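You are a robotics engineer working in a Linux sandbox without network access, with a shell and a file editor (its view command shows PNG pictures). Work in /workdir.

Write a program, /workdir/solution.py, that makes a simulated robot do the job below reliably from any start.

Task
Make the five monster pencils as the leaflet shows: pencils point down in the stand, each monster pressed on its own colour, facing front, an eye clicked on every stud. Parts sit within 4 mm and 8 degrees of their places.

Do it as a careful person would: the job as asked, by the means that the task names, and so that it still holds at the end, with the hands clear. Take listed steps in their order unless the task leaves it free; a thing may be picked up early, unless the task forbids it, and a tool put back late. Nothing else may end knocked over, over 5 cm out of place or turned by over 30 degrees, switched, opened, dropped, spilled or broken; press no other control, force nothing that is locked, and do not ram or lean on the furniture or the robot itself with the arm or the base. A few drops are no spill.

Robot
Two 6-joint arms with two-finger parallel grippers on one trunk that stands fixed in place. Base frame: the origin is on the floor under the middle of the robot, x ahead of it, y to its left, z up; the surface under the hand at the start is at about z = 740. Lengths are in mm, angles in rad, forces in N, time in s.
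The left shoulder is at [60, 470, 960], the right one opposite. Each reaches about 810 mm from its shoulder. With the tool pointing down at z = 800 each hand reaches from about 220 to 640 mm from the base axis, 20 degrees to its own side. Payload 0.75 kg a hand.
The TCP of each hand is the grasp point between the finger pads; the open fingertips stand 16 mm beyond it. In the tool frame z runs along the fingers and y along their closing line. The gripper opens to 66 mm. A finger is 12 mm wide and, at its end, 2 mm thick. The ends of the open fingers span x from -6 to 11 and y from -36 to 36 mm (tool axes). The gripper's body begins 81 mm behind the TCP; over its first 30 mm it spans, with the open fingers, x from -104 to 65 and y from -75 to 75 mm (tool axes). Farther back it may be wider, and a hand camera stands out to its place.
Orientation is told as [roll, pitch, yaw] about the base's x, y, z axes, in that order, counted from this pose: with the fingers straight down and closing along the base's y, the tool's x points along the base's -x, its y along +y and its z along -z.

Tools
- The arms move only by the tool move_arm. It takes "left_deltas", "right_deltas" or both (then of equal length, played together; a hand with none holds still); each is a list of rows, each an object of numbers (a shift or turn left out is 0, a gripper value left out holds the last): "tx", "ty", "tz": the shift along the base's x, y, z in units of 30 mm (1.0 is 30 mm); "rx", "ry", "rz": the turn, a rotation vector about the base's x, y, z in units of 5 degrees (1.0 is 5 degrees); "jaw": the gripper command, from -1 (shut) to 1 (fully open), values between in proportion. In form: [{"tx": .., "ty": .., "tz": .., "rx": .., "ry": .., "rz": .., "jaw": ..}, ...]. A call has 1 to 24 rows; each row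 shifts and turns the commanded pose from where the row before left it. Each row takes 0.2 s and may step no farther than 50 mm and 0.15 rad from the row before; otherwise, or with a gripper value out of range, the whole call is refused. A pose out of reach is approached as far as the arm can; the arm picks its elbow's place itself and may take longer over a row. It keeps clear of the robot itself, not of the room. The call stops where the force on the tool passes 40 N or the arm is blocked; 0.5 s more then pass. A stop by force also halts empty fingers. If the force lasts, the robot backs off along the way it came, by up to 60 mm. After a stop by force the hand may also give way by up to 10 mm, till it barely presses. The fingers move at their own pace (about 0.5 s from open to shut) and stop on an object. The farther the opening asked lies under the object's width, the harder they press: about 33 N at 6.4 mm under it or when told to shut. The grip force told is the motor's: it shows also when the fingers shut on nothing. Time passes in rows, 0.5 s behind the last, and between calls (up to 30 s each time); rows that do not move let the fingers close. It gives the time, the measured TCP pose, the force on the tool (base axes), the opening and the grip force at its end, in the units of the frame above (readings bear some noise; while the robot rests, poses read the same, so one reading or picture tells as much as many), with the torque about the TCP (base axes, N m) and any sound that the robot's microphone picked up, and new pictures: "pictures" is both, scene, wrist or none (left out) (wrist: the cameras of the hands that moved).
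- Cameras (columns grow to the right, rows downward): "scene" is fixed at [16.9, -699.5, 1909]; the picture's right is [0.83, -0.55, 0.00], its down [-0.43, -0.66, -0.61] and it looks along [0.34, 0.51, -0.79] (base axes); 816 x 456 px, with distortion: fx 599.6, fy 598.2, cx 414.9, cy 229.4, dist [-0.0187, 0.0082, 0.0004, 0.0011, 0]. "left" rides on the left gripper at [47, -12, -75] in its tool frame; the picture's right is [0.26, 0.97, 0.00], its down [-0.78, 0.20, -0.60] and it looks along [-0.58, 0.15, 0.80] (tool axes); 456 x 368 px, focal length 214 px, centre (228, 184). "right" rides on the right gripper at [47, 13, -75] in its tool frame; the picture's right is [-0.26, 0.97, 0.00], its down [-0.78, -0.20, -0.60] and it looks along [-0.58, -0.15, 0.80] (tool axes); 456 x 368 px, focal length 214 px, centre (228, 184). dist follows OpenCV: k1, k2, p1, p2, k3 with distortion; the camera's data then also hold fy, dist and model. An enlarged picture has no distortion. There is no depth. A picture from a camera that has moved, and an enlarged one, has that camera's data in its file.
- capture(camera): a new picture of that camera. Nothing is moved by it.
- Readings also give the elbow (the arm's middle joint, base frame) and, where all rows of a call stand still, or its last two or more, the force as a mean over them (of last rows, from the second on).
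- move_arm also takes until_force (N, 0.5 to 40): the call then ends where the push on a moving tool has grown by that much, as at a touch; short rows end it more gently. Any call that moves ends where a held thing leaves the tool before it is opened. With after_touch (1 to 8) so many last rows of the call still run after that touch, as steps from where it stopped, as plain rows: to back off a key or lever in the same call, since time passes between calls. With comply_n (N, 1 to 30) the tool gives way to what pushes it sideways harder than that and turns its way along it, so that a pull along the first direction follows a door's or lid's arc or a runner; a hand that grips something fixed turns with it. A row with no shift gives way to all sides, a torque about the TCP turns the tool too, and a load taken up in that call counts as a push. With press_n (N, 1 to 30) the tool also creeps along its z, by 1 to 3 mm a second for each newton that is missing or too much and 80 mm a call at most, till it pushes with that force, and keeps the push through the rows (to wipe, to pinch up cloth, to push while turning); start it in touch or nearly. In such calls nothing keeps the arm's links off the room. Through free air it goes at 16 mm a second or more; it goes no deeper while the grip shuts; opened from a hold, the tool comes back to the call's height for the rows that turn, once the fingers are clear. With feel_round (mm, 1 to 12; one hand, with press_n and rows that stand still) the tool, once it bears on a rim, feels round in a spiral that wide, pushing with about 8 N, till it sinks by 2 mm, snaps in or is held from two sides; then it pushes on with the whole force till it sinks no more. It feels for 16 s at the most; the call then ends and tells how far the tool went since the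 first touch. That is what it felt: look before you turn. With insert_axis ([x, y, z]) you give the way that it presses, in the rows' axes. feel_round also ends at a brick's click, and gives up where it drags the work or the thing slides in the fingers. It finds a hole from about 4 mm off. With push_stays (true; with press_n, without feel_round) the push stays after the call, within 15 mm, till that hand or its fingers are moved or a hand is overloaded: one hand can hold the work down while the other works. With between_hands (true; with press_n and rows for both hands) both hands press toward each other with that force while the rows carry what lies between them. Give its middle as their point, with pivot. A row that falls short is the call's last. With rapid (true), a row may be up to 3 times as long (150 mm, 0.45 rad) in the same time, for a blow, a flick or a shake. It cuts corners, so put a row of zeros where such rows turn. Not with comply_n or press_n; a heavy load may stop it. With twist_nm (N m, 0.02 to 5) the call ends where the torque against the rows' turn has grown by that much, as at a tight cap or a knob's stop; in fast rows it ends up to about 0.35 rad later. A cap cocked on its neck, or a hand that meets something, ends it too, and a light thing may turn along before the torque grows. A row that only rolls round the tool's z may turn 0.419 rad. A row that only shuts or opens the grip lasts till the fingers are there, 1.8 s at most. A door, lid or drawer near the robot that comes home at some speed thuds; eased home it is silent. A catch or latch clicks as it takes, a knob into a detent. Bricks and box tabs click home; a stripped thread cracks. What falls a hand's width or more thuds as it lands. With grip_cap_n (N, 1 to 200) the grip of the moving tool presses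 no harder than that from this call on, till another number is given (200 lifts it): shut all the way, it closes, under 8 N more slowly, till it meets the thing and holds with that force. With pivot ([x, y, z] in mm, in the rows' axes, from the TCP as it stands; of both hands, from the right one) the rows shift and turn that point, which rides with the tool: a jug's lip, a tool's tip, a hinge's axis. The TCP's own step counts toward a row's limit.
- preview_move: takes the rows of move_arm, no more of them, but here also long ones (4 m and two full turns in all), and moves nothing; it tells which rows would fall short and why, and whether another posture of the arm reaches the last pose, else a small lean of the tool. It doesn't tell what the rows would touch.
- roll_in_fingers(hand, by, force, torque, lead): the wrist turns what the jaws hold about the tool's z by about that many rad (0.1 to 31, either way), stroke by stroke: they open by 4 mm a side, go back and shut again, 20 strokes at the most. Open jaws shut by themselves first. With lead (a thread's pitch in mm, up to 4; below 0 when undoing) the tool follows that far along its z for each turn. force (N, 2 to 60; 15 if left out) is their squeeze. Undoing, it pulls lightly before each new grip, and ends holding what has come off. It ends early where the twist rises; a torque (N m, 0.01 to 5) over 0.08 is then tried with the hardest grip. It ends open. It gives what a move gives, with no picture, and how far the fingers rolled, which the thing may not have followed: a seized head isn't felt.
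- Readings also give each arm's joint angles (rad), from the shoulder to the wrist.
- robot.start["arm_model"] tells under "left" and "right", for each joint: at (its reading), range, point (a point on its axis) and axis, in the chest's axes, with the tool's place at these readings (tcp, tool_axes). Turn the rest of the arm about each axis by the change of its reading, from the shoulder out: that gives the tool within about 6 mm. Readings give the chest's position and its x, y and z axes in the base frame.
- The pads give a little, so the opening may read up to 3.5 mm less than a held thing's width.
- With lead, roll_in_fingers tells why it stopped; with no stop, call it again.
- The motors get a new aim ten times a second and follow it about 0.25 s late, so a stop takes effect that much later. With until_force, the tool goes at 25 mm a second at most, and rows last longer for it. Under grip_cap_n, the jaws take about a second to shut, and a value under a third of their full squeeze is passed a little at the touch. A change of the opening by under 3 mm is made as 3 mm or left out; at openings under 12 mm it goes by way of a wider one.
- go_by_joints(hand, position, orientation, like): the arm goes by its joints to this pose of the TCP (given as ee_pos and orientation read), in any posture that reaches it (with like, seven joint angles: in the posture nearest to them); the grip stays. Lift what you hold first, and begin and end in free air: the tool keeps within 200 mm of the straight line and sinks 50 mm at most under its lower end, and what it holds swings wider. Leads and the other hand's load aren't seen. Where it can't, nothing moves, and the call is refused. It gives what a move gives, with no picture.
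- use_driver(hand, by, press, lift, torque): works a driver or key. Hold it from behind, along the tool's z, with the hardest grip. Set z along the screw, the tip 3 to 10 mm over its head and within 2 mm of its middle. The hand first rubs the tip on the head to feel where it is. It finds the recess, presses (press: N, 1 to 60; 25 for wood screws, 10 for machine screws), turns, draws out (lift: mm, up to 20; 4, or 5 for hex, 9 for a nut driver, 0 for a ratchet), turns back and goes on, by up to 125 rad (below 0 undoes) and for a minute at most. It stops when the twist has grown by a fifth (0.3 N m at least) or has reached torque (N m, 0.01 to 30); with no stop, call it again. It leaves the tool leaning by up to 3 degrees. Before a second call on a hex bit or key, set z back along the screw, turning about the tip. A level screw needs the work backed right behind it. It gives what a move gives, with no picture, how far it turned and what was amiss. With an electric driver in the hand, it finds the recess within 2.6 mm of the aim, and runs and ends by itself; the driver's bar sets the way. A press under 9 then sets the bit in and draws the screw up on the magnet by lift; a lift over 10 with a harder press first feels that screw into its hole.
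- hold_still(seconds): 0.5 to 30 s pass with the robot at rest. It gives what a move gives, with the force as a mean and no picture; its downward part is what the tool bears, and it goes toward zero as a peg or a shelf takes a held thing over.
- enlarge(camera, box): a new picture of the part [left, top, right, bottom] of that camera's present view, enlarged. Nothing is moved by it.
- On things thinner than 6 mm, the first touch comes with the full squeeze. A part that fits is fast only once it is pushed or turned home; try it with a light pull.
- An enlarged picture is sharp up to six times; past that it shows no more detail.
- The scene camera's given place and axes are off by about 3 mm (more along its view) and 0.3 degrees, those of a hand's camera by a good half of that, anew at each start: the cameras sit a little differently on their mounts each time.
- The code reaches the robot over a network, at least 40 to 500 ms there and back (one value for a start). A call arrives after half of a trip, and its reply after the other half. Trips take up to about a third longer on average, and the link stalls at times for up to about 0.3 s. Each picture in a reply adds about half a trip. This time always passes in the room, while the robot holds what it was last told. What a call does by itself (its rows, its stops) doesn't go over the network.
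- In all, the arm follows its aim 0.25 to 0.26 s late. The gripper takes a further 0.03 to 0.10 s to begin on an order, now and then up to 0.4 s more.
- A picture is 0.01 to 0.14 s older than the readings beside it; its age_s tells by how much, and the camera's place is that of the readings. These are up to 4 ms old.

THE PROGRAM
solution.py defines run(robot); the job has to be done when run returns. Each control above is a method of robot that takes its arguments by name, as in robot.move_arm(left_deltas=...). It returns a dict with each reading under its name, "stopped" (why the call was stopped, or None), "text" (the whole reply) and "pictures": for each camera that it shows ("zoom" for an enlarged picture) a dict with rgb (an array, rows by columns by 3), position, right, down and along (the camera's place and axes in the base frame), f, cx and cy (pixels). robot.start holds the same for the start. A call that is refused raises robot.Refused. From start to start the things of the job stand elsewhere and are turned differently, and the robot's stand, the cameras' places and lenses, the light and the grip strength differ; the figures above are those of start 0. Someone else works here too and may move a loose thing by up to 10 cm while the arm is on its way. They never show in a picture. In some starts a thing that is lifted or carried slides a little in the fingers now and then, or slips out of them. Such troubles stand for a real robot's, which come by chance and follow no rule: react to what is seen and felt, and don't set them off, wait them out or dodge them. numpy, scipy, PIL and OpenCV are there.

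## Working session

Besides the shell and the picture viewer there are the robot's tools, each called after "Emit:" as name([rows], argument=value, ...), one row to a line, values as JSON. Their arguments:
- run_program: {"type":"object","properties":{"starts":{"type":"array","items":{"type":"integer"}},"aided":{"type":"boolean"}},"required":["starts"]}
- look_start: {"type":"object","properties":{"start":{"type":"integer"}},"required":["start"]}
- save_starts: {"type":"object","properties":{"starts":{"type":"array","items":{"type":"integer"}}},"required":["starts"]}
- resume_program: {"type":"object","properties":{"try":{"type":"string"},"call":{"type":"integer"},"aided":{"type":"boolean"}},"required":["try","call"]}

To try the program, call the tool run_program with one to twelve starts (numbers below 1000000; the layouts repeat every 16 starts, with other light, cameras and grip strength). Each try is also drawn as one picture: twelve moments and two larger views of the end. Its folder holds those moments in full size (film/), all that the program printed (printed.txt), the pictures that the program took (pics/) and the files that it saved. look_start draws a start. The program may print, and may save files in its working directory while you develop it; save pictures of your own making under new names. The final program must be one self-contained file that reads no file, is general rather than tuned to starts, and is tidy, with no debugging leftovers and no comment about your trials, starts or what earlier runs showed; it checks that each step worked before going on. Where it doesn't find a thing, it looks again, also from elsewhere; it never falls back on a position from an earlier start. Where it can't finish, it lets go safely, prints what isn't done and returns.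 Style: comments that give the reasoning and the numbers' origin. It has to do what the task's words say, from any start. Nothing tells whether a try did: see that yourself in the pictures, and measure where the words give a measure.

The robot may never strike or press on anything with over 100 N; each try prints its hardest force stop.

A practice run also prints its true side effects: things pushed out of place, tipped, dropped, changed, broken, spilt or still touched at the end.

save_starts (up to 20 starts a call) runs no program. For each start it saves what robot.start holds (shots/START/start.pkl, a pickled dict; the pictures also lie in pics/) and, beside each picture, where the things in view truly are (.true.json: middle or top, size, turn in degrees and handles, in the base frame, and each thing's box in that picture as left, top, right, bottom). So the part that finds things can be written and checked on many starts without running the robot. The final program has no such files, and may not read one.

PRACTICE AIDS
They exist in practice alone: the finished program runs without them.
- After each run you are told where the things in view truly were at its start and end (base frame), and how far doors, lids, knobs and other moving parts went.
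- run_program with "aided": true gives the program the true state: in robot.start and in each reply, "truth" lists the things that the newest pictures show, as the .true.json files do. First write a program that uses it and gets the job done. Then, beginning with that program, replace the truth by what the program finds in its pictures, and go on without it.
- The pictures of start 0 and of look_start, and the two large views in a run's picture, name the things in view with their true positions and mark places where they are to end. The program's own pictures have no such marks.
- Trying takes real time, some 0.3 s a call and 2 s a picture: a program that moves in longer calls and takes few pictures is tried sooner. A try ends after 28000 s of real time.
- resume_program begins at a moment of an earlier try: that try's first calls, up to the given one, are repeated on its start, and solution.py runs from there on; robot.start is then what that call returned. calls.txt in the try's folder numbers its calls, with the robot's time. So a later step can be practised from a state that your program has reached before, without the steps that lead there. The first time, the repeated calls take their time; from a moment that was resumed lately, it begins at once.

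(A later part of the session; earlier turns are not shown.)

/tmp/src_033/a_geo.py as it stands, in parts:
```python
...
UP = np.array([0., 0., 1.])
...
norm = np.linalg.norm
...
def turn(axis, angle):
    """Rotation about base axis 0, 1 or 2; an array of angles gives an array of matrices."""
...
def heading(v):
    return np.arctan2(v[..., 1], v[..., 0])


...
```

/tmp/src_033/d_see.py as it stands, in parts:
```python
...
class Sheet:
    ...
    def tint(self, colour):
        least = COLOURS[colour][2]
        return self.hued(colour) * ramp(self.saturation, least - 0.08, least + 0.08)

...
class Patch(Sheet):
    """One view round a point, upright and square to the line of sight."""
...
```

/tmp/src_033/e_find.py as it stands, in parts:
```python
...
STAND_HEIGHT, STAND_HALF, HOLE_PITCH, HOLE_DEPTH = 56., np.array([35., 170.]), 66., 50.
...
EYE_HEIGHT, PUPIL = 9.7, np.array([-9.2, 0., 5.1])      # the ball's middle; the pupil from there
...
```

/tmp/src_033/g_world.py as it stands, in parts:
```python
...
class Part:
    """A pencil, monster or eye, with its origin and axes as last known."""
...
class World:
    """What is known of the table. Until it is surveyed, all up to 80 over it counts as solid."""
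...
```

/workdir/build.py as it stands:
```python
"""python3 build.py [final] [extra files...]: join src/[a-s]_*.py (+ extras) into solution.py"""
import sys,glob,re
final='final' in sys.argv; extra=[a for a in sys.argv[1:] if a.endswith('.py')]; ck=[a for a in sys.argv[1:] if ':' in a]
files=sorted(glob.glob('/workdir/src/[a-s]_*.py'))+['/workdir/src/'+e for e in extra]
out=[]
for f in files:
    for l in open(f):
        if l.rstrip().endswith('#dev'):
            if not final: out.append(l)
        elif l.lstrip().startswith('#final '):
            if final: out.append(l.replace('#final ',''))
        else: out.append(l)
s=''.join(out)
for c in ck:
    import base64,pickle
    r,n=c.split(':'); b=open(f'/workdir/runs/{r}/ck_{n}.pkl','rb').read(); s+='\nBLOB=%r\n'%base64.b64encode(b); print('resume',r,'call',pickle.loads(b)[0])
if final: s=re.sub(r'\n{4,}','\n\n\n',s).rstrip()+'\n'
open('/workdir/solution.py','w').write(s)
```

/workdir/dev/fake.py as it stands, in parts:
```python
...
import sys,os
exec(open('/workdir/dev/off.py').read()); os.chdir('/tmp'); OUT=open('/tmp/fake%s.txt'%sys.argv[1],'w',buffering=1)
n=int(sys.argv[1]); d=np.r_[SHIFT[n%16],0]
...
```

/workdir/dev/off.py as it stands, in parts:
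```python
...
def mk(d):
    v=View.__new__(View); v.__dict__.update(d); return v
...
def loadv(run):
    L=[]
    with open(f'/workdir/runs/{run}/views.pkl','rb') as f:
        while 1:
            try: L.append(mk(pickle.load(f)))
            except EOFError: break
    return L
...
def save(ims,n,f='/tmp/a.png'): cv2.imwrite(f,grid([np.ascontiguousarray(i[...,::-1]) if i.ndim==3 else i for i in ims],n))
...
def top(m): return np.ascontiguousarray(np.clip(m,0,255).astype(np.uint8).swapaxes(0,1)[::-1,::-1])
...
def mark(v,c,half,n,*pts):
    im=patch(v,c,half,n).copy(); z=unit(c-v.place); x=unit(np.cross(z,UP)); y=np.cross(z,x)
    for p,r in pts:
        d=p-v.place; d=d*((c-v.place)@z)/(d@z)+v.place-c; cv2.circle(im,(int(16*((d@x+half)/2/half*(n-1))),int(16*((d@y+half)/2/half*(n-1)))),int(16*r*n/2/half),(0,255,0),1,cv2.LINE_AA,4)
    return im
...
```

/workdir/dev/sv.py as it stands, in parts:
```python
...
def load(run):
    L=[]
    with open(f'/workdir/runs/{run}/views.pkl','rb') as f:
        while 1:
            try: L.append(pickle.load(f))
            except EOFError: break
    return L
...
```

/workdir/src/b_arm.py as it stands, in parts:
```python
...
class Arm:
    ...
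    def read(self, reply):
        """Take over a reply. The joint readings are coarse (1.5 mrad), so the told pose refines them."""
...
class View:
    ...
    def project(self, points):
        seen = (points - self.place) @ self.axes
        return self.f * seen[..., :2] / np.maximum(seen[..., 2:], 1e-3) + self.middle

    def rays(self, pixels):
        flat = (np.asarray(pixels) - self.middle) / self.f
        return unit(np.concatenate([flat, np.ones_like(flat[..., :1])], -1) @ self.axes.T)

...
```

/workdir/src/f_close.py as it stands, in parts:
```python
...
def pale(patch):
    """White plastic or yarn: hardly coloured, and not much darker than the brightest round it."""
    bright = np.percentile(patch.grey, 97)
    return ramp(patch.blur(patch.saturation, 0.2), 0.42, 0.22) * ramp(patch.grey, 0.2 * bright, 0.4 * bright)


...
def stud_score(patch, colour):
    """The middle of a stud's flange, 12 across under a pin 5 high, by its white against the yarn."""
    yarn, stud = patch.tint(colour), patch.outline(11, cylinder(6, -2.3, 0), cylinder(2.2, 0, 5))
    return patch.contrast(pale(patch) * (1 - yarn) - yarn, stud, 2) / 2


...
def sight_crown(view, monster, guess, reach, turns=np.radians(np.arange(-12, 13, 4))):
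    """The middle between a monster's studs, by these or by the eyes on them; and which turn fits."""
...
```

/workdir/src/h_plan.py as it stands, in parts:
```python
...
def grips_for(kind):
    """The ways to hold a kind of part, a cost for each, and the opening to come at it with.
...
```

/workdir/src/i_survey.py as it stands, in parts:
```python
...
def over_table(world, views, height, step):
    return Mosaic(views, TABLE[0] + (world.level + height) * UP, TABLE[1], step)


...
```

```bash
cd /workdir && cat > /tmp/v8.py <<'E'
exec(open('/workdir/dev/off.py').read())
import re
ims=[]
for run,calls in (('035_start116',(807,1332,1519,1662,1720)),('035_start119',(842,1305,1497))):
    V=loadv(run); txt=open(f'/workdir/runs/{run}/o.txt').read()
    tw=[np.array(m.group(1).split(),float) for m in re.finditer(r'twice \[([^\]]*)\]',txt)]
    for c in calls:
        vs=[v for v in V if v.call<c][-2:]
        ray=vs[1].rays(np.array(vs[1].rgb.shape[1::-1])/2)
        p=min(tw,key=lambda p:sum(norm(v.project(p)-np.array(v.rgb.shape[1::-1])/2)/v.f for v in vs))
        for v in vs:
            im=mark(v,p,26,230,(p,9.5 if 'eye' in v.tag else 1)); cv2.putText(im,'%s c%d %s'%(run[-3:],v.call,v.tag),(3,14),0,.45,(255,0,0),1); ims.append(im)
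save(ims,8)
E
python3 /tmp/v8.py; grep -n -B14 "picture \[-0.9  2.4\|picture \[-0.5  2.9" runs/035_start116/o.txt | sed "s/  */ /g" | cut -c1-150
```

```text
1172- travel right [ 430.3 36.7 1004. ] 1 room 27.55
1173- face right [434.5 41.7 932.5] 0.51
1174- travel right [379.3 9.2 937.6] 2 room 23.59
1175- monster [434.4 42.1 931.5] -3.5 pair -1.53 scores 0.61 0.3 0.34 miss 0.03 lean [ 0. -0.] ([431.0, 39.0, 929.0], -4.0, 3)
1176- grip red monster left az -84.0 tilt 34.0 slant 0.0 xz -0.56 cost 1.34
1177- travel right [ 308.1 -406.6 1049.2] 0 room 23.9
1178- look [-18 -60 0] 23.86 0.57 [29.6] -1.55
1179- travel left [374.4 40.5 995.7] 0 room 29.65
1180- look [0 0 0] 37.58 0.56 [27.1] 0.0
1181- travel left [433.7 58. 985.6] 1 room 27.1
1182- twice [435.9 39.7 952.6] d [ 1.5 -2.4 -0.9] miss 0.21 scores 0.54 0.59
1183- settle left 0 [ 0.6 -0.5 -1.7] [-0.1 -0.2 0.1]
1184- settle left 4 [0.2 0.5 0.1] [ 0.1 -0.3 0.2]
1185- imprint [ 2.7 -1.5] 0.67 0.07
1186: readings say [-0.6 -0. -0.6] picture [-0.5 2.9 -0.8]
--
1353-== press_eye orange monster time 3165.6
1354- face left [283.2 11. 760.7] 0.4
1355- travel left [293.2 0.4 808.3] 2 room 21.54
1356- eye [282.6 3.8 760.7] -35.32 scores 1.12 0.57 9.74 ([275.0, 6.0, 758.0], -37.0, 0)
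1357- choose 0.36 0.36 None
1358- grip white eye left az -120.0 tilt 12.0 slant 3.08 xz -0.2 cost 0.36
1359- look [-12 -60 0] 23.12 0.75 [22.5] -1.69
1360- travel left [263.6 63.9 807. ] 1 room 22.54
1361- look [0 0 0] 40.97 0.85 [28.3] 0.0
1362- travel left [285.6 6.8 807.8] 1 room 23.35
1363- twice [281.9 3.2 759.6] d [-0.7 -0.6 -1.1] miss 0.14 scores 0.76 1.02
1364- settle left 0 [-0.2 0.9 -4.2] [ 0.1 -0.2 0.1]
1365- settle left 1 [-0.2 -0.2 -0. ] [ 0. -0.1 0. ]
1366- imprint [ 2.1 -1.8] 0.48 0.15
1367: readings say [ 0.5 0.3 -0.9] picture [-0.9 2.4 -0.9]
```

View /tmp/a.png

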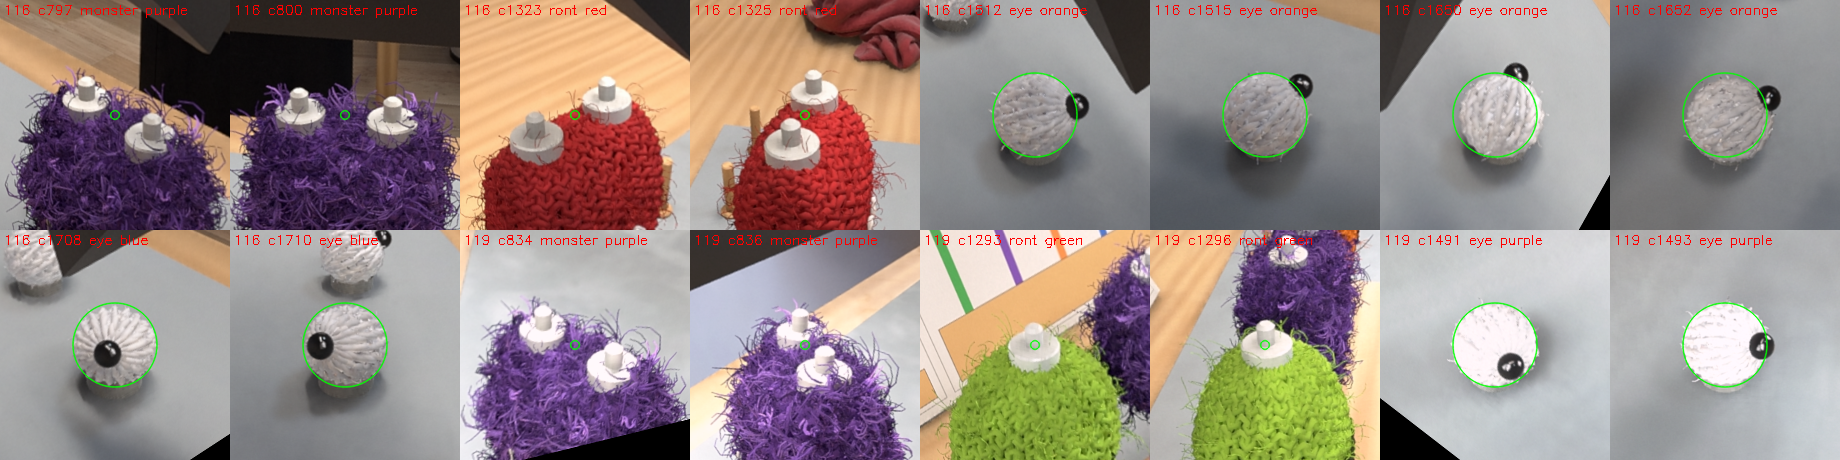

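```bash
cd /workdir && python3 build.py && grep -n "PUPIL\|EYE_HEIGHT" src/*.py | grep " = " | head -3; cat > /tmp/v9.py <<'E'
exec(open('/workdir/dev/off.py').read())
import glob,re
G,cost,_=grips_for('eye'); A=G.axes
key=np.c_[np.degrees(heading(A[:,2])),np.degrees(np.arccos(-A[:,2,2])),np.degrees(A[:,1,2]),50*A[:,0,2]]
rows=[]
for f in sorted(glob.glob('/workdir/runs/03[3-5]_*/o.txt')):
    cur=None
    for l in open(f):
        m=re.match(r'  grip white eye (\w+) az (\S+) tilt (\S+) slant (\S+) xz (\S+) cost (\S+)',l)
        if m:
            k=np.array(m.groups()[1:5],float)*[1,1,1,50]; d=np.abs(key-k); d[:,0]=np.minimum(d[:,0],360-d[:,0]); i=d.sum(1).argmin()
            b=A[i]@PUPIL; cur=[abs(b[1]),'%s %s bead %s past %.1f cost %s'%(f.split('/')[3][-3:],m.group(1)[0],b,16-G.at[i,2],m.group(6)),'']; rows.append(cur)
        elif l.startswith('=='): cur=None
        elif cur:
            if 'gripped white' in l: cur[1]+=' gap '+l.split()[3]
            if 'readings say' in l: cur[1]+=' '+l.split('picture')[1].strip()
            if 'BLOCKED' in l: cur[2]+='b'
            if ' CLICK' in l: cur[2]+='n' if 'NO' in l else '+'
            if 'TROUBLE' in l: cur[2]+='!'+l[12:30]
for r in sorted(rows): print('%.1f'%r[0],r[1],r[2])
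E
python3 /tmp/v9.py
```

```text
src/e_find.py:9:EYE_HEIGHT, PUPIL = 9.7, np.array([-9.2, 0., 5.1])      # the ball's middle; the pupil from there
src/f_close.py:56:    studs[list(monster.eyes), 2] = EYE_HEIGHT
src/h_plan.py:58:    past = (EYE_HEIGHT - 2.8 - np.abs(R[:, 2, :2]) @ [6, 16.5]) / -R[:, 2, 2]
0.0 107 r bead [ 7.9  0.  -6.9] past 5.5 cost 0.23 gap 17.6 
0.6 103 r bead [-10.    0.6  -3.2] past 4.9 cost 0.32 gap 17.5 
1.6 107 l bead [  3.    1.6 -10. ] past 3.8 cost 1.37 gap 17.2 
3.1 103 r bead [ 4.   3.1 -9.2] past 4.2 cost 2.45 gap 17.5 +
3.1 107 l bead [ 6.4 -3.1 -7.7] past 5.2 cost 0.31 gap 17.2 b!eye has slid in th
3.1 107 r bead [  1.3   3.1 -10. ] past 3.5 cost 2.39 gap 17.2 !eye has slid in th
3.1 119 r bead [-9.5 -3.1 -3.2] past 5.5 cost 0.26 [0. 0. 0.] gap 17.4 
4.6 107 l bead [ 6.7 -4.6 -6.6] past 5.5 cost 0.14 gap 17.4 +
4.6 107 r bead [ 0.9  4.6 -9.4] past 3.5 cost 1.05 gap 17.6 
4.6 116 l bead [ 3.4  4.6 -8.8] past 4.2 cost 0.82 [-0.7  2.  -0.7] gap 17.4 bnb!thing at [417. 100
4.6 119 r bead [ 3.4  4.6 -8.8] past 4.2 cost 1.99 [-0.9 -0.8 -0.6] gap 17.6 +
5.9 103 l bead [ 4.9 -5.9 -7.2] past 5.2 cost 0.19 gap 17.3 +
5.9 103 r bead [ 4.9  5.9 -7.2] past 5.2 cost 0.36 gap 17.5 
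5.9 107 r bead [ 0.3  5.9 -8.7] past 3.5 cost 1.55 gap 17.2 bb!eye does not click
5.9 107 r bead [ 0.3  5.9 -8.7] past 3.5 cost 1.57 gap 17.2 
5.9 107 r bead [ 0.3  5.9 -8.7] past 3.5 cost 1.63 gap 17.2 bb!eye does not click
5.9 107 r bead [ 0.3  5.9 -8.7] past 3.5 cost 2.04 gap 17.2 bb!eye does not click
5.9 116 l bead [ 5.8 -5.9 -6.5] past 5.5 cost 0.16 [-0.2 -0.1 -0.1] gap 17.2 +
5.9 116 l bead [ 5.8 -5.9 -6.5] past 5.5 cost 0.21 [ 0.1 -0.   0.1] gap 17.2 +
5.9 119 l bead [ 1.5 -5.9 -8.6] past 3.8 cost 3.07 [-0.9  0.8 -0.5] gap 17.4 +
6.3 103 r bead [-7.4 -6.3 -4. ] past 4.9 cost 0.25 gap 17.5 
6.3 116 l bead [-7.4 -6.3 -4. ] past 4.9 cost 0.36 [-0.9  2.4 -0.9] gap 17.2 +
6.3 119 l bead [-7.4 -6.3 -4. ] past 4.9 cost 0.39 [-0.   0.4 -0.1] gap 17.4 +
7.0 103 l bead [ 1.8 -7.  -7.6] past 4.2 cost 3.09 gap 17.5 +
7.0 107 l bead [ 2.8 -7.  -7.3] past 4.6 cost 0.61 gap 17.2 +
7.9 116 l bead [-5.5 -7.9 -4.2] past 3.7 cost 1.12 [-0.4  1.  -0.3] gap 18.5 +
8.0 103 l bead [ 0.7  8.  -6.8] past 4.2 cost 2.34 gap 18.1 nbnb!eye does not click
8.0 107 l bead [ 0.7 -8.  -6.8] past 4.2 cost 2.27 gap 17.6 +
8.0 107 l bead [-0.2 -8.  -6.9] past 3.8 cost 3.66 gap 17.6 
8.0 107 r bead [-1.2  8.  -6.8] past 3.5 cost 1.83 gap 18.0 bb!eye does not click
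8.4 119 l bead [ 0.4 -8.4 -6.4] past 3.7 cost 1.06 [-0.2  2.6 -0.5] gap 18.8 +
8.6 116 l bead [-4.8 -8.6 -3.8] past 4.9 cost 1.26 [ 0.7  4.  -0.2] gap 16.9 !eye turned as the 
8.6 116 l bead [-4.8 -8.6 -3.8] past 4.9 cost 1.64 [-0.3  1.9 -0.4] gap 18.0 +
8.6 103 l bead [-2.1 -8.6 -5.6] past 3.5 cost 2.45 gap 19.2 bb!eye does not click
8.6 103 r bead [-1.3  8.6 -5.9] past 3.8 cost 2.41 gap 19.2 +
8.6 119 l bead [-2.1 -8.6 -5.6] past 3.5 cost 2.58 [-0.8  0.4 -0.5] gap 19.2 b!eye has slid in th
8.6 103 r bead [-6.   8.6 -0.7] past 3.5 cost 3.84 gap 19.4 +
9.1 119 r bead [-4.7  9.1 -2.6] past 3.8 cost 2.91 [-2.   4.4 -0.4] gap 17.6 !eye turned as the 
9.1 119 r bead [-4.7  9.1 -2.6] past 3.8 cost 3.57 [-0.6 -0.9 -0.4] gap 19.5 nb!eye has slid in th
9.5 116 l bead [-2.4 -9.5 -3.8] past 4.2 cost 1.67 [-6.4 -2.2 -3. ] gap 16.9 !eye turned as the 
```

```bash
cd /workdir && sed -n '/== turn_front purple/,$p' runs/035_start112/o.txt | sed "s/array//g; s/  */ /g; s/\[ /[/g" | grep -v "^ draw\|^ settle\|travel\|Not done" | cut -c1-190 | head -40; grep -B6 -A3 "^   lag" runs/035_start116/o.txt | cut -c1-170; sed -n '/TROUBLE the orange monster does not/,$p' runs/035_start123/o.txt | sed "s/array//g; s/  */ /g; s/\[ /[/g" | grep -v "^ draw\|Not done\|^ down" | cut -c1-190 | head -70
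```

```text
== turn_front purple monster time 1660.9
 face left [523.4 81.7 957.6] 0.52
 face left [523.4 81.7 935.6] 0.39
TROUBLE the purple monster is not on its pencil 708
CHECKPOINT 708 708
== turn_front purple monster time 1684.3
 face left [523.4 81.7 957.6] 0.82
 face left [523.6 99.5 935.6] 0.64
TROUBLE the purple monster is not on its pencil 716
 stand [518. 21. 802.5] 0.5
 found purple monster [620. -97. 794.5] 0.02
 found orange monster [518. -310. 794.5] 0.9
 found blue monster [605. -349. 794.5] 0.99
 found red monster [605. -274. 794.5] 1.0
 eyes [([365.0, -301.0], 0.39), ([420.0, -274.0], 0.37), ([366.0, -140.0], 0.36), ([365.0, -246.0], 0.36), ([421.0, -218.0], 0.35), ([420.0, -168.0], 0.34), ([366.0, -203.0], 0.33), ([429.0,
CHECKPOINT 746 746
== turn_front purple monster time 1793.3
 face left [521. 97.5 957.6] 1.39
 face left [521. 97.5 935.6] 0.74
 monster [535. 103.2 940.7] 17.98 pair 29.52 scores 0.42 0.09 0.0 miss 0.82 lean [1.9 -5.2] ([529.0, 79.0, 929.0], 4.0, 3)
TROUBLE the purple monster is not as it should be 754
CHECKPOINT 754 754
== turn_front purple monster time 1833.2
 face left [521. 97.5 957.6] 0.94
 face left [521. 97.5 935.6] 1.54
 monster [517.4 77.6 927.6] 10.2 pair 29.52 scores 0.48 0.24 0.07 miss 1.37 lean [1.1 -2.5] ([529.0, 79.0, 929.0], 4.0, 3)
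TROUBLE the purple monster is not as it should be 762
  travel right [ 500. -300.  940.] 0 room 93.83
  travel right [ 500.  -80. 1000.] 0 room 83.8
  travel right [420.  30. 920.] 0 room 74.99
  travel right [ 370. -170.  910.] 0 room 50.2
  travel right [ 450. -150. 1000.] 0 room 67.64
  travel right [ 470. -170.  990.] 0 room 124.13
   lag [  13.4   13.7   26.6 -124.8  -38.2  129. ] [ 7.2  1.2 18.2 -4.7  5.3 -5.3]
TROUBLE the right arm did not get where it was sent 83
  travel right [ 308.1 -406.6 1049.2] 0 room 136.59
  travel left [354.9 473.5 980. ] 0 room 134.63
TROUBLE the orange monster does not click onto its pencil 1127
 travel left [365. 236.7 834.4] 2 room 32.51
 relaxed [366.3 235.7 777.6] 179.56 [-2. 3.6 0.4] 30.1 ('T', ([5.3, -0.3, -0.4]), -2, 3)
 opened [0.3 0. 0.3] 48.1 ('T', ([4.3, -2.3, 1.6]), -2, 0)
CHECKPOINT 1150 1150
== check_pencil orange pencil time 2213.4
 face left [530. 117. 932.] 1.15
 travel left [500.9 131.7 966.5] 1 room 26.28
 top [-9.6 -6.3 -4.9] 0.8 ([520.0, 118.0, 842.0], -1.0, 4)
CHECKPOINT 1154 1154
== press_monster orange monster time 2227.6
 face left [365. 237. 800.] 0.31
 travel left [347. 239.1 843.8] 1 room 29.78
 face left [363.6 257.2 778. ] 0.44
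 travel left [370.5 199.7 785. ] 0 room 17.15
 monster [371.3 262.4 776.5] 135.67 pair 118.0 scores 0.09 0.06 0.02 miss 3.96 lean [0. 0.] ([399.0, 303.0, 776.0], 214.0, 0)
TROUBLE the orange monster is not as it should be 1159
CHECKPOINT 1159 1159
== press_monster orange monster time 2242.0
 face left [363.6 257.2 800. ] 0.79
 travel left [371.8 273.4 843.8] 1 room 28.18
 face left [348.8 243.7 778. ] 0.79
 travel left [402.1 220.9 785. ] 1 room 17.15
 monster [350.5 246. 773.4] 123.76 pair -176.0 scores 0.07 0.07 0.18 miss 2.17 lean [0. 0.] ([399.0, 303.0, 776.0], 214.0, 0)
TROUBLE the orange monster is not as it should be 1165
 travel left [340.2 534.6 980. ] 0 room 22.37
 travel left [340.2 404.6 980. ] 0 room 146.68
 travel left [400.2 339.6 980. ] 0 room 104.07
 travel left [320.2 164.6 980. ] 0 room 88.51
 travel left [340.2 209.6 980. ] 0 room 95.94
 travel left [280.2 274.6 980. ] 0 room 100.83
 travel left [400.2 339.6 980. ] 0 room 81.53
 travel left [308.1 406.6 1049.2] 0 room 90.36
 travel right [340.2 -365.4 980. ] 0 room 167.39
 travel right [340.2 -235.4 980. ] 0 room 167.39
 travel right [400.2 -170.4 980. ] 0 room 158.01
 travel right [320.2 4.6 980. ] 0 room 129.83
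 travel right [280.2 -105.4 980. ] 0 room 132.89
 travel right [400.2 -170.4 980. ] 0 room 123.43
 stand [300. 209. 807.] 0.46
 found orange monster [425. 320. 799.] 0.97
 found blue monster [611. -256. 799.] 0.99
 found red monster [611. -181. 799.] 0.99
 eyes [([428.0, -26.0], 0.42), ([372.0, -149.0], 0.41), ([427.0, -71.0], 0.41), ([371.0, -204.0], 0.4), ([368.0, -92.0], 0.39), ([428.0, -121.0], 0.37), ([374.0, -42.0], 0.37), ([626.0, 71.0
CHECKPOINT 1194 1194
== press_monster orange monster time 2327.7
 face left [425. 320. 800.] 0.58
 travel right [308.1 -406.6 1049.2] 0 room 205.5
 travel left [418.8 342.3 841.4] 0 room 32.52
 face left [429. 302.8 778. ] 1.79
 travel left [445.7 247.4 785. ] 1 room 17.15
 monster [436.3 306.9 779. ] 130.98 pair 106.0 scores 0.18 0.15 0.16 miss 4.2 lean [0. 0.] ([430.0, 326.0, 765.0], 210.0, 90)
TROUBLE the orange monster is not as it should be 1203
CHECKPOINT 1203 1203
== press_monster orange monster time 2366.7
 face left [429. 302.8 800. ] 0.72
 travel left [412.7 311. 843.8] 1 room 31.08
 face left [447.5 315. 778. ] 2.07
 travel left [503.9 301.8 785. ] 1 room 17.15
 >> 1208 stopped in row 21 (left hand): the force on the tool passed its limit at 40 N (the readings are from after the stop); the commanded pose is now the measured one
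TROUBLE the left arm was stopped: stopped in row 21 (left hand): the force on the tool passed its limit at 40 N (the readings are from after the stop); the commanded pose is now the measured
 travel left [308.1 406.6 1049.2] 0 room 66.63
```

```bash
cd /workdir && cat src/i_survey.py src/e_find.py
```

```text
# ---------------------------------------------------------------- the survey

# Poses of the right hand (x, y, z, azimuth, tilt, roll); the left's are their mirror image, 100
# farther left, as the mat is. The first set looks down on the whole table. The second looks out
# from widely different postures, which the calibration needs.
OVERHEAD = [(x, y, 980, azimuth, -18, 0) for x, y, azimuth in (
    (350, -400, 10), (350, -270, 10), (410, -205, -20), (330, -30, -20), (350, -75, 10), (290, -140, 40), (410, -205, 40))]
OUTWARD = [(370, -170, 930, 20, -10, 0), (330, -300, 1050, 35, 30, 0), (500, -300, 940, 55, 45, 0),
           (500, -80, 1000, 5, 45, 0), (420, 30, 920, -10, 55, 0), (370, -170, 910, 10, 65, 0),
           (450, -150, 1000, 20, 45, 70), (470, -170, 990, 20, 45, -70), (520, 70, 960, 35, 50, 0)]
TABLE = np.array([470., 65., 0.]), (250, 535)       # middle and half sizes of what the arms reach


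def sweep(rig, poses):
    """Pictures with both hands, as (arm, reading, picture); from higher where things are in the way.

    Each further attempt looks from other places.
    """
    shift, shots = 35 * np.array([np.sin(3 * rig.failures), np.sin(4 * rig.failures), 0]), []
    for arm in rig.arms:
        rig.other(arm).park()
        for x, y, z, azimuth, tilt, roll in poses:
            places = shift + [x, y * arm.side + 50 * (1 - arm.side), z] + np.outer([0, 30, 60, 90], UP)
            q = arm.joints(places, tool(azimuth * arm.side, tilt, roll * arm.side))
            q = q[arm.clearance(q, arm.obstacles()) > 25]
            if len(q):
                arm.travel(q[0], hold=1, jaw=OPEN)
                picture = arm.picture()
                shots.append((arm, arm.reading, picture))
    return shots


def views_of(shots):
    return [arm.view(picture, reading) for arm, reading, picture in shots]


def white_balance(arm, views):
    """The gains that make the mat grey. Under the hand it is the bluer half; wood is the other."""
    mat = Mosaic(views, np.array([440., 100 - 200 * arm.side, MAT]), (120, 200), 8)
    pixels = mat.rgb[mat.seen & (mat.value < 250)] + 1
    blue = pixels[:, 2] / pixels[:, 0]
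    return 1 / np.median((pixels / pixels.mean(1, keepdims=True))[blue > np.median(blue)], 0)


def over_table(world, views, height, step):
    return Mosaic(views, TABLE[0] + (world.level + height) * UP, TABLE[1], step)


def locate_stand(world, views):
    """Find the stand; what stands in it goes along."""
    holes, score = find_holes(over_table(world, views, STAND_HEIGHT, 2))
    log('  stand', holes[2], score)  #dev
    if score < 0.4:
        raise Trouble('the stand is not to be seen')
    for part in *world.pencils.values(), *world.monsters.values():
        if part.placed:
            part.move(part.place + holes[list(COLOURS).index(part.colour)] - world.hole(part.colour), part.axes)
    world.holes = holes


def locate_loose(world, views):
    """Find the parts on the table: in their rack, on their pegs or on the mat.

    One that was placed but not yet seen in its place may have fallen, so it is looked for too.
    """
    sheets = [over_table(world, views, height, 2) for height in (PENCIL_HEIGHT, 4)]
    for pencil in (p for p in world.pencils.values() if not p.checked):
        place, way, score = max((find_pencil(sheet, pencil.colour) for sheet in sheets), key=lambda f: f[2])
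        log('  found', pencil, place, way * 10, score)  #dev
        if score > 0.12:
            pencil.move(place, lying(way))
            pencil.placed = False
        elif not pencil.placed:
            raise Trouble('the %s is not to be seen' % pencil)
    sheet = over_table(world, views, PEG_HEIGHT + 5, 3)
    for monster in (m for m in world.monsters.values() if not m.checked):
        place, score = find_monster(sheet, monster.colour)
        log('  found', monster, place, score)  #dev
        if score > 0.4:
            peg = world.pegs.setdefault(monster.colour, place - 5 * UP)
            monster.move(np.r_[place[:2], peg[2] if norm(place - peg) < 15 else world.level - SOCKET], monster.axes)
            monster.placed = monster.known = False
        elif not monster.placed:
            raise Trouble('the %s is not to be seen' % monster)
    world.eyes = [eye for eye in world.eyes if eye.placed]
    sheet = over_table(world, views, EYE_HEIGHT + PUPIL[2], 1)
    allowed = 1. * (distance(sheet.grid, world.solids()[1:]) > 6)
    for blank in world.blanks:
        allowed[norm(sheet.grid - blank, axis=2) < 20] *= 0.6
    pupils = find_pupils(sheet, allowed, sum(len(studs_of(colour)) for colour in COLOURS) - len(world.eyes))
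    for place, score in (pupil for pupil in pupils if pupil[1] > 0.12):
        world.eyes.append(Part('eye', 'white', place - PUPIL))
        world.eyes[-1].doubt = ramp(score / pupils[0][1], 0.75, 0.4)
    log('  eyes', [(p[:2].round().tolist(), round(float(s), 2)) for p, s in pupils], find_pupils(sheet, allowed, len(pupils) + 1)[-1])  #dev


def first_survey(rig):
    """Calibrate, then find the stand, the fixtures and all parts."""
    world = rig.world = World()
    overhead = sweep(rig, OVERHEAD)
    shots = overhead + sweep(rig, OUTWARD)
    marks = calibrate(rig, shots)
    for arm in rig.arms:
        arm.balance = arm.balance * white_balance(arm, views_of(shot for shot in overhead if shot[0] is arm))
    views = views_of(shots)
    pickle.dump([v.__dict__ for v in views], open('over.pkl', 'wb'))  #dev
    # The calibration leaves all heights off by a few mm alike: by as much as makes the pencils sharpest.
    rack, rises = over_table(world, views, PENCIL_HEIGHT, 2), np.arange(-8, 8.1, 0.5)
    middle = np.median([find_pencil(rack, colour)[0] for colour in COLOURS], 0)
    world.level += rises[np.argmax([Mosaic(views, middle + (rise + 0.7) * UP, 90, 1).agreement() for rise in rises])]
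    locate_stand(world, views)
    world.fixtures.append(find_leaflet(marks))
    locate_loose(world, views)
    for pencil in world.pencils.values():       # the rack's two rails
        world.fixtures += [solid(pencil.place + pencil.axes @ [11, 0, along], (8, 22, 7), 0, pencil.axes)
                           for along in (-42, 48)]
    world.fixtures += [solid(peg - 20 * UP, (0, 0, 20), 4) for peg in world.pegs.values()]
    world.surveyed = True
    log('level', world.level)  #dev


def survey_again(rig):
    views = views_of(sweep(rig, OVERHEAD))
    pickle.dump([v.__dict__ for v in views], open('over%d.pkl' % rig.calls, 'wb'))  #dev
    locate_stand(rig.world, views)
    locate_loose(rig.world, views)


# ---------------------------------------------------------------- finding things from above

# Sizes, measured in the pictures. Heights are over the mat, which lies 9 over the table's 740.
MAT = 749.
PENCIL_LENGTH, PENCIL_HEIGHT = 175., 18.
STAND_HEIGHT, STAND_HALF, HOLE_PITCH, HOLE_DEPTH = 56., np.array([35., 170.]), 66., 50.
WOOD = np.array([0.3, 0., -0.3])        # bare wood's red, green and blue, less its grey, as shares
PEG_HEIGHT = 43.                        # of the middle of a monster on its peg
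EYE_HEIGHT, PUPIL = 9.7, np.array([-9.2, 0., 5.1])      # the ball's middle; the pupil from there


def find_holes(top):
    """The stand's five holes, left to right, and its plainness, in a mosaic of its top.

    That is an oblong of wood, lighter than the mat and the table, with the holes along its middle.
    """
    shade = np.log(top.rgb[..., 0] + 20)
    wood = ramp(top.rgb[..., 0] / (top.rgb[..., 2] + 1), 1.05, 1.15) * top.seen
    found = []
    for angle in np.radians(np.arange(-45, 45.1, 0.5)):
        oblong = ramp((np.abs(top.offsets(184) @ turn(2, angle)[:2, :2]) - STAND_HALF).max(2), 1, -1)
        middle, score = top.best(top.rim(shade, oblong, 2, 0.01) * top.mean(wood, oblong))
        found.append((middle + np.outer(np.arange(2, -3, -1) * HOLE_PITCH, turn(2, angle)[:, 1]), score))
    return max(found, key=lambda f: f[1])


def find_monster(mosaic, colour):
    """Middle and plainness of a round blob of the colour; cloths and the leaflet are too wide."""
    tint = mosaic.tint(colour) * mosaic.seen
    return mosaic.best(mosaic.ring(tint, 0, 20) - mosaic.ring(tint, 34, 46))


def find_line(sheet, colour, angles):
    """Rough middle, direction and plainness of a pencil in a sheet's plane, at one of these degrees."""
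    paint = sheet.hued(colour) * np.maximum(sheet.saturation - COLOURS[colour][2] / 2, 0) * sheet.seen
    at, found = sheet.offsets(80), []
    for angle in np.radians(angles):    # a strip 7 wide, not more: the rack's rails have 14
        along, across = np.abs(np.moveaxis(at @ turn(2, angle)[:2, :2], -1, 0))
        sides = (across > 5.5) & (across < 8.5)
        strip = sheet.mean(paint, (along < 76) & (across < 3)) - 1.3 * sheet.mean(paint, (along < 76) & sides)
        found.append((*sheet.best(strip), angle))
    middle, score, angle = max(found, key=lambda f: f[1])
    way, side = turn(2, angle)[:2, :2].T @ sheet.directions
    if score < 0.02:
        return middle, way, 0.
    paint = paint * np.maximum(paint - sheet.ring(paint, 7, 12), 0)
    for _ in range(3):      # the line through the painted points near it
        along, across = (sheet.grid - middle) @ way, (sheet.grid - middle) @ side
        near = (np.abs(along) < 80) & (np.abs(across) < 7)
        slope, shift = np.polyfit(along[near], across[near], 1, w=np.sqrt(paint[near] + 1e-9))
        middle, way, side = middle + shift * side, unit(way + slope * side), unit(side - slope * way)
    return middle, way, score


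def find_pencil(sheet, colour):
    """Middle, direction from point to end, and plainness of a lying pencil."""
    middle, way, score = find_line(sheet, colour, np.arange(0, 180, 2.))
    if not score:
        return middle, way, score
    # Of its ends, one is blunt and one a cone of bare wood, 18 long: try that either way round.
    along, across = (sheet.grid - middle) @ way, np.abs((sheet.grid - middle) @ np.cross(UP, way))
    near = (across < 5) & (np.abs(np.abs(along) - 86) < 24) & sheet.seen
    slices, which = np.unique(2 * np.round(along[near] / 2), return_inverse=True)
    chroma = sheet.rgb[near] / (sheet.grey[near, None] + 10)
    chroma = np.stack([np.bincount(which, c - chroma.mean(1)) for c in chroma.T], 1) / np.bincount(which)[:, None]
    fits = []
    for shift, sign in itertools.product(np.arange(-20, 20.1, 0.5), (1, -1)):
        from_point = sign * (slices - shift) + PENCIL_LENGTH / 2
        rest = chroma - np.outer(np.interp(from_point, [3, 17, 21], [0, 0.5, 0]), WOOD)
        model = np.c_[np.ones(len(slices)), np.interp(from_point, [17, 21, 172, 177], [0, 1, 1, 0])]
        fits.append((((model @ np.linalg.lstsq(model, rest, rcond=None)[0] - rest) ** 2).sum(), shift, sign))
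    _, shift, sign = min(fits)
    log('   pencil', colour, round(score, 2), min(f[0] for f in fits if f[2] != sign) / min(fits)[0])  #dev
    return middle + shift * way, sign * way, score


def find_pupils(mosaic, allowed, count):
    """So many black dots on a light, unpainted ground, with their plainness, the plainest first."""
    ground = (ramp(mosaic.ring(mosaic.saturation, 6, 16), 0.25, 0.15) * (mosaic.ring(mosaic.seen, 0, 8) > 0.99)
              * ramp(mosaic.all_round(7) / np.median(mosaic.grey), 0.5, 0.7))
    score = mosaic.dark_spot(2.2, 7) * ground * allowed
    found = []
    for _ in range(count):
        found.append(mosaic.best(score))
        score[norm(mosaic.grid - found[-1][0], axis=2) < 16] = 0
    return found


def find_leaflet(marks):
    """The leaflet as a solid: the plane that holds most marks over the table, with a wide rim."""
    marks = marks[(marks[:, 2] > MAT + 40) & (norm(marks[:, :2], axis=1) < 1000)]
    trios = marks[np.random.default_rng(0).integers(len(marks), size=(300, 3))]
    normals = unit(np.cross(trios[:, 1] - trios[:, 0], trios[:, 2] - trios[:, 0]) + 1e-9)
    on_plane = np.abs(marks @ normals.T - (normals * trios[:, 0]).sum(1)) < 4
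    marks = marks[on_plane[:, on_plane.sum(0).argmax()]]
    normal = np.linalg.svd(marks - marks.mean(0), full_matrices=False)[2][2]
    across = unit(np.cross(UP, normal))
    axes = np.stack([normal, across, np.cross(normal, across)], 1)
    low, high = np.percentile(marks @ axes, [1, 99], axis=0)
    return solid(axes @ (low + high) / 2 - 40 * axes[:, 2], (high - low) / 2 + [0, 50, 70], 0, axes)
```

```bash
cd /workdir && cat > /tmp/v10.py <<'E'
exec(open('/workdir/dev/off.py').read())
V=loadv('035_start112'); ims=[]
for v in V[-8:]:
    im=mark(v,np.array([521,81.5,945]),55,330,(np.array([521,81.5,957.6]),1)); cv2.putText(im,'%d %s c%d'%(v.n,v.tag,v.call),(3,14),0,.5,(255,0,0),1); ims.append(im)
save(ims,4)
import glob
f=glob.glob('/workdir/runs/035_start123/over1*.pkl')[0]; W=[mk(d) for d in pickle.load(open(f,'rb'))]
w=World(); w.level=756-5
m=over_table(w,W,STAND_HEIGHT,2); im=cv2.resize(top(m.rgb),None,fx=2.4,fy=2.4)
a=cv2.imread('/tmp/a.png'); b=np.zeros((im.shape[0],a.shape[1],3),np.uint8); b[:,:im.shape[1]]=im[:,:a.shape[1],::-1]; cv2.imwrite('/tmp/a.png',np.r_[a,b])
E
python3 /tmp/v10.py
```

```text
(no output)
```

View /tmp/a.png

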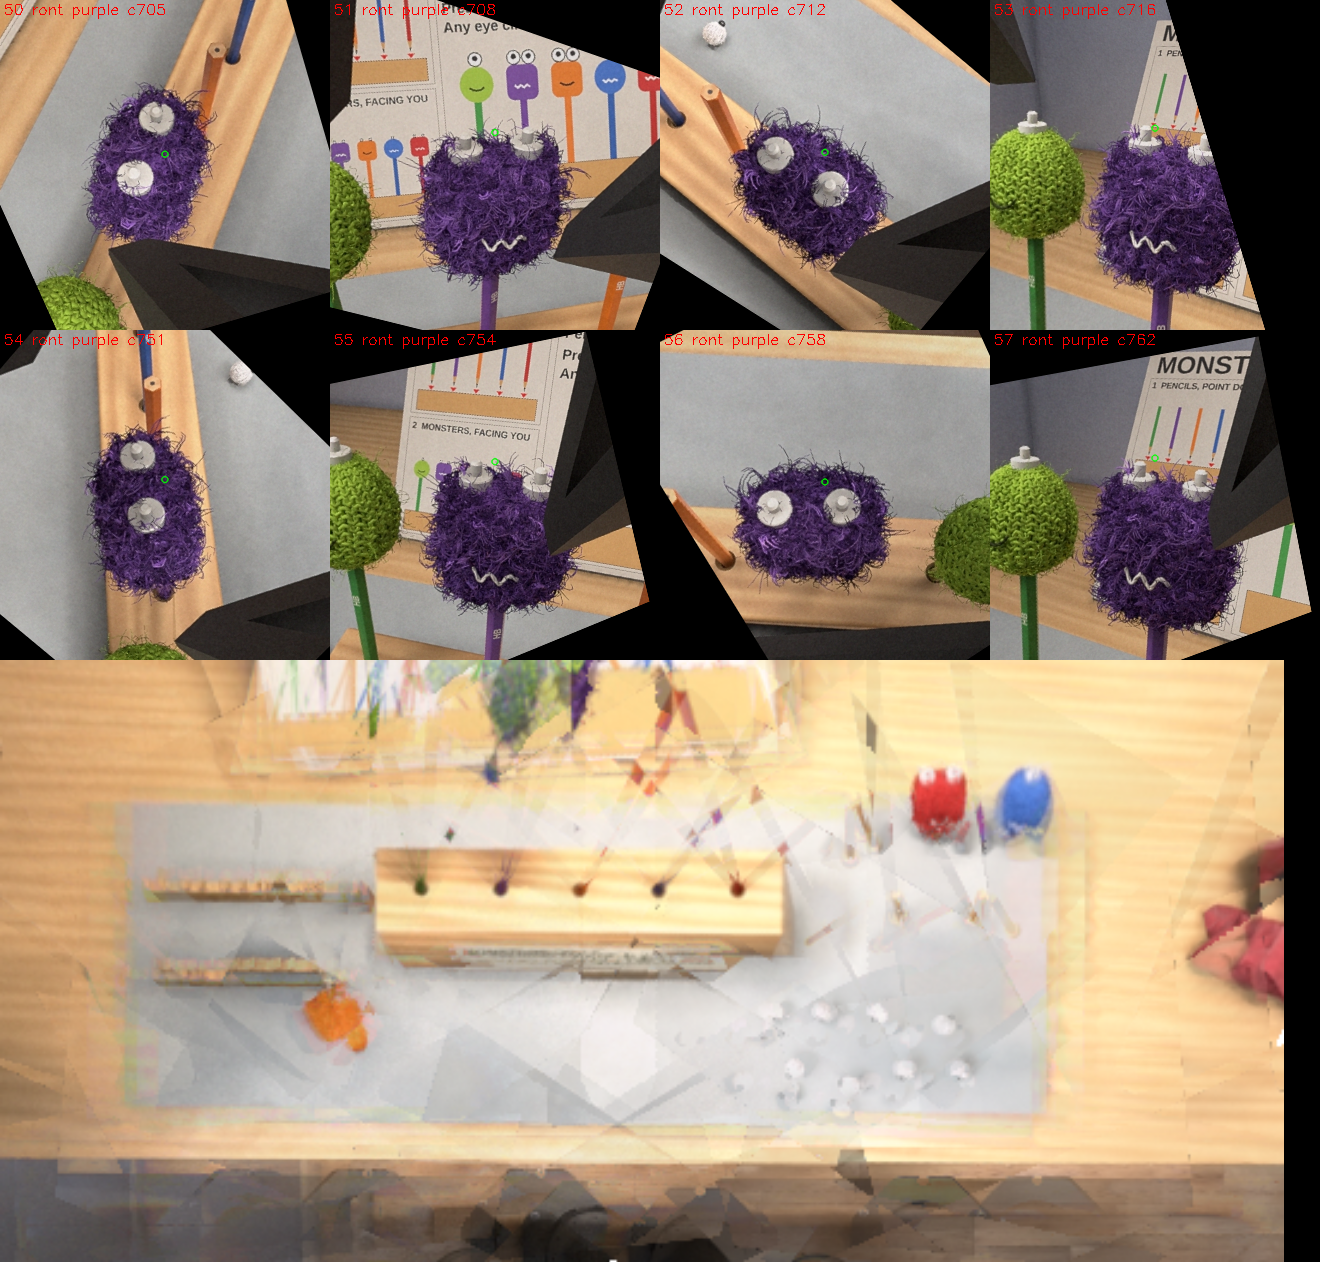

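```bash
cd /workdir && grep -B12 "== turn_front purple monster time 1660" runs/035_start112/o.txt | sed "s/array//g; s/  */ /g; s/\[ /[/g" | cut -c1-150; cat > /tmp/v11.py <<'E'
exec(open('/workdir/dev/off.py').read())
V=loadv('035_start112'); ims=[]
m=Part('monster','purple',np.array([523.4,81.7,935.6]),turn(2,0.))
for v in V[-8::2]:
    g=m.place+22*UP
    P=Patch(v,g,50); s=stud_score(P,'purple'); f,a=sight_crown(v,m,g,20,np.radians(np.arange(-90,90,4))); print(f.point,f.score,np.degrees(a))
    for im in (P.rgb,pale(P)*255,P.tint('purple')*255,s*255):
        im=np.clip(im,0,255).astype(np.uint8)[::-1]; ims.append(cv2.resize(im if im.ndim==3 else np.dstack([im]*3),(260,260)))
save(ims,8)
E
python3 /tmp/v11.py
```

```text
 press [1.7 -0.9 -28.5] [-0.1 0.8 -0.5] lag 0.06 [1.4 -0.6 8. ]
 >> 693 heard: snap
 press [2.2 -2.1 -29.9] [-0.5 0.6 -0.2] lag 2.28 [7.3 -4.5 14.1]
 CLICK [2.2 -2.1 -29.9]
 relaxed [523.4 81.7 935.6] -0.48 [-9.4 5.2 -2.6] 30.3 ('T', ([-4.6, -0.3, -2.4]), -3, 2)
 opened [0.8 -1.2 3.2] 48.1 ('T', ([-5.6, 2.7, 6.6]), -4, 3)
 draw [0.4 1.2 0. ] -0.22 [0.3 0.5 0.8] [4.5 -3. -1.8]
 draw [1.4 1.7 0. ] 0.39 [0.5 -0.2 0.5] [13. -6.4 -0.3]
 draw [0.7 -0.3 0. ] 5.25 [0.2 -0.4 0.5] [14. -8.8 -0.9]
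 draw [-1.1 0. 0. ] 7.96 [0.2 -0. 1. ] [12.8 -7.4 -1.7]
 draw [-0.8 1.1 0. ] 12.22 [0.2 -0. 1.5] [14.3 -8.9 0.1]
CHECKPOINT 701 701
== turn_front purple monster time 1660.9
[536.4  85.8 958.2] 0.46658742 58.00000000000001
[522.6  99.2 954. ] 0.46832323 29.999999999999996
[528.   81.2 957.7] 0.51454484 2.0
[528.6  76.9 955.9] 0.5780765 6.000000000000001
```

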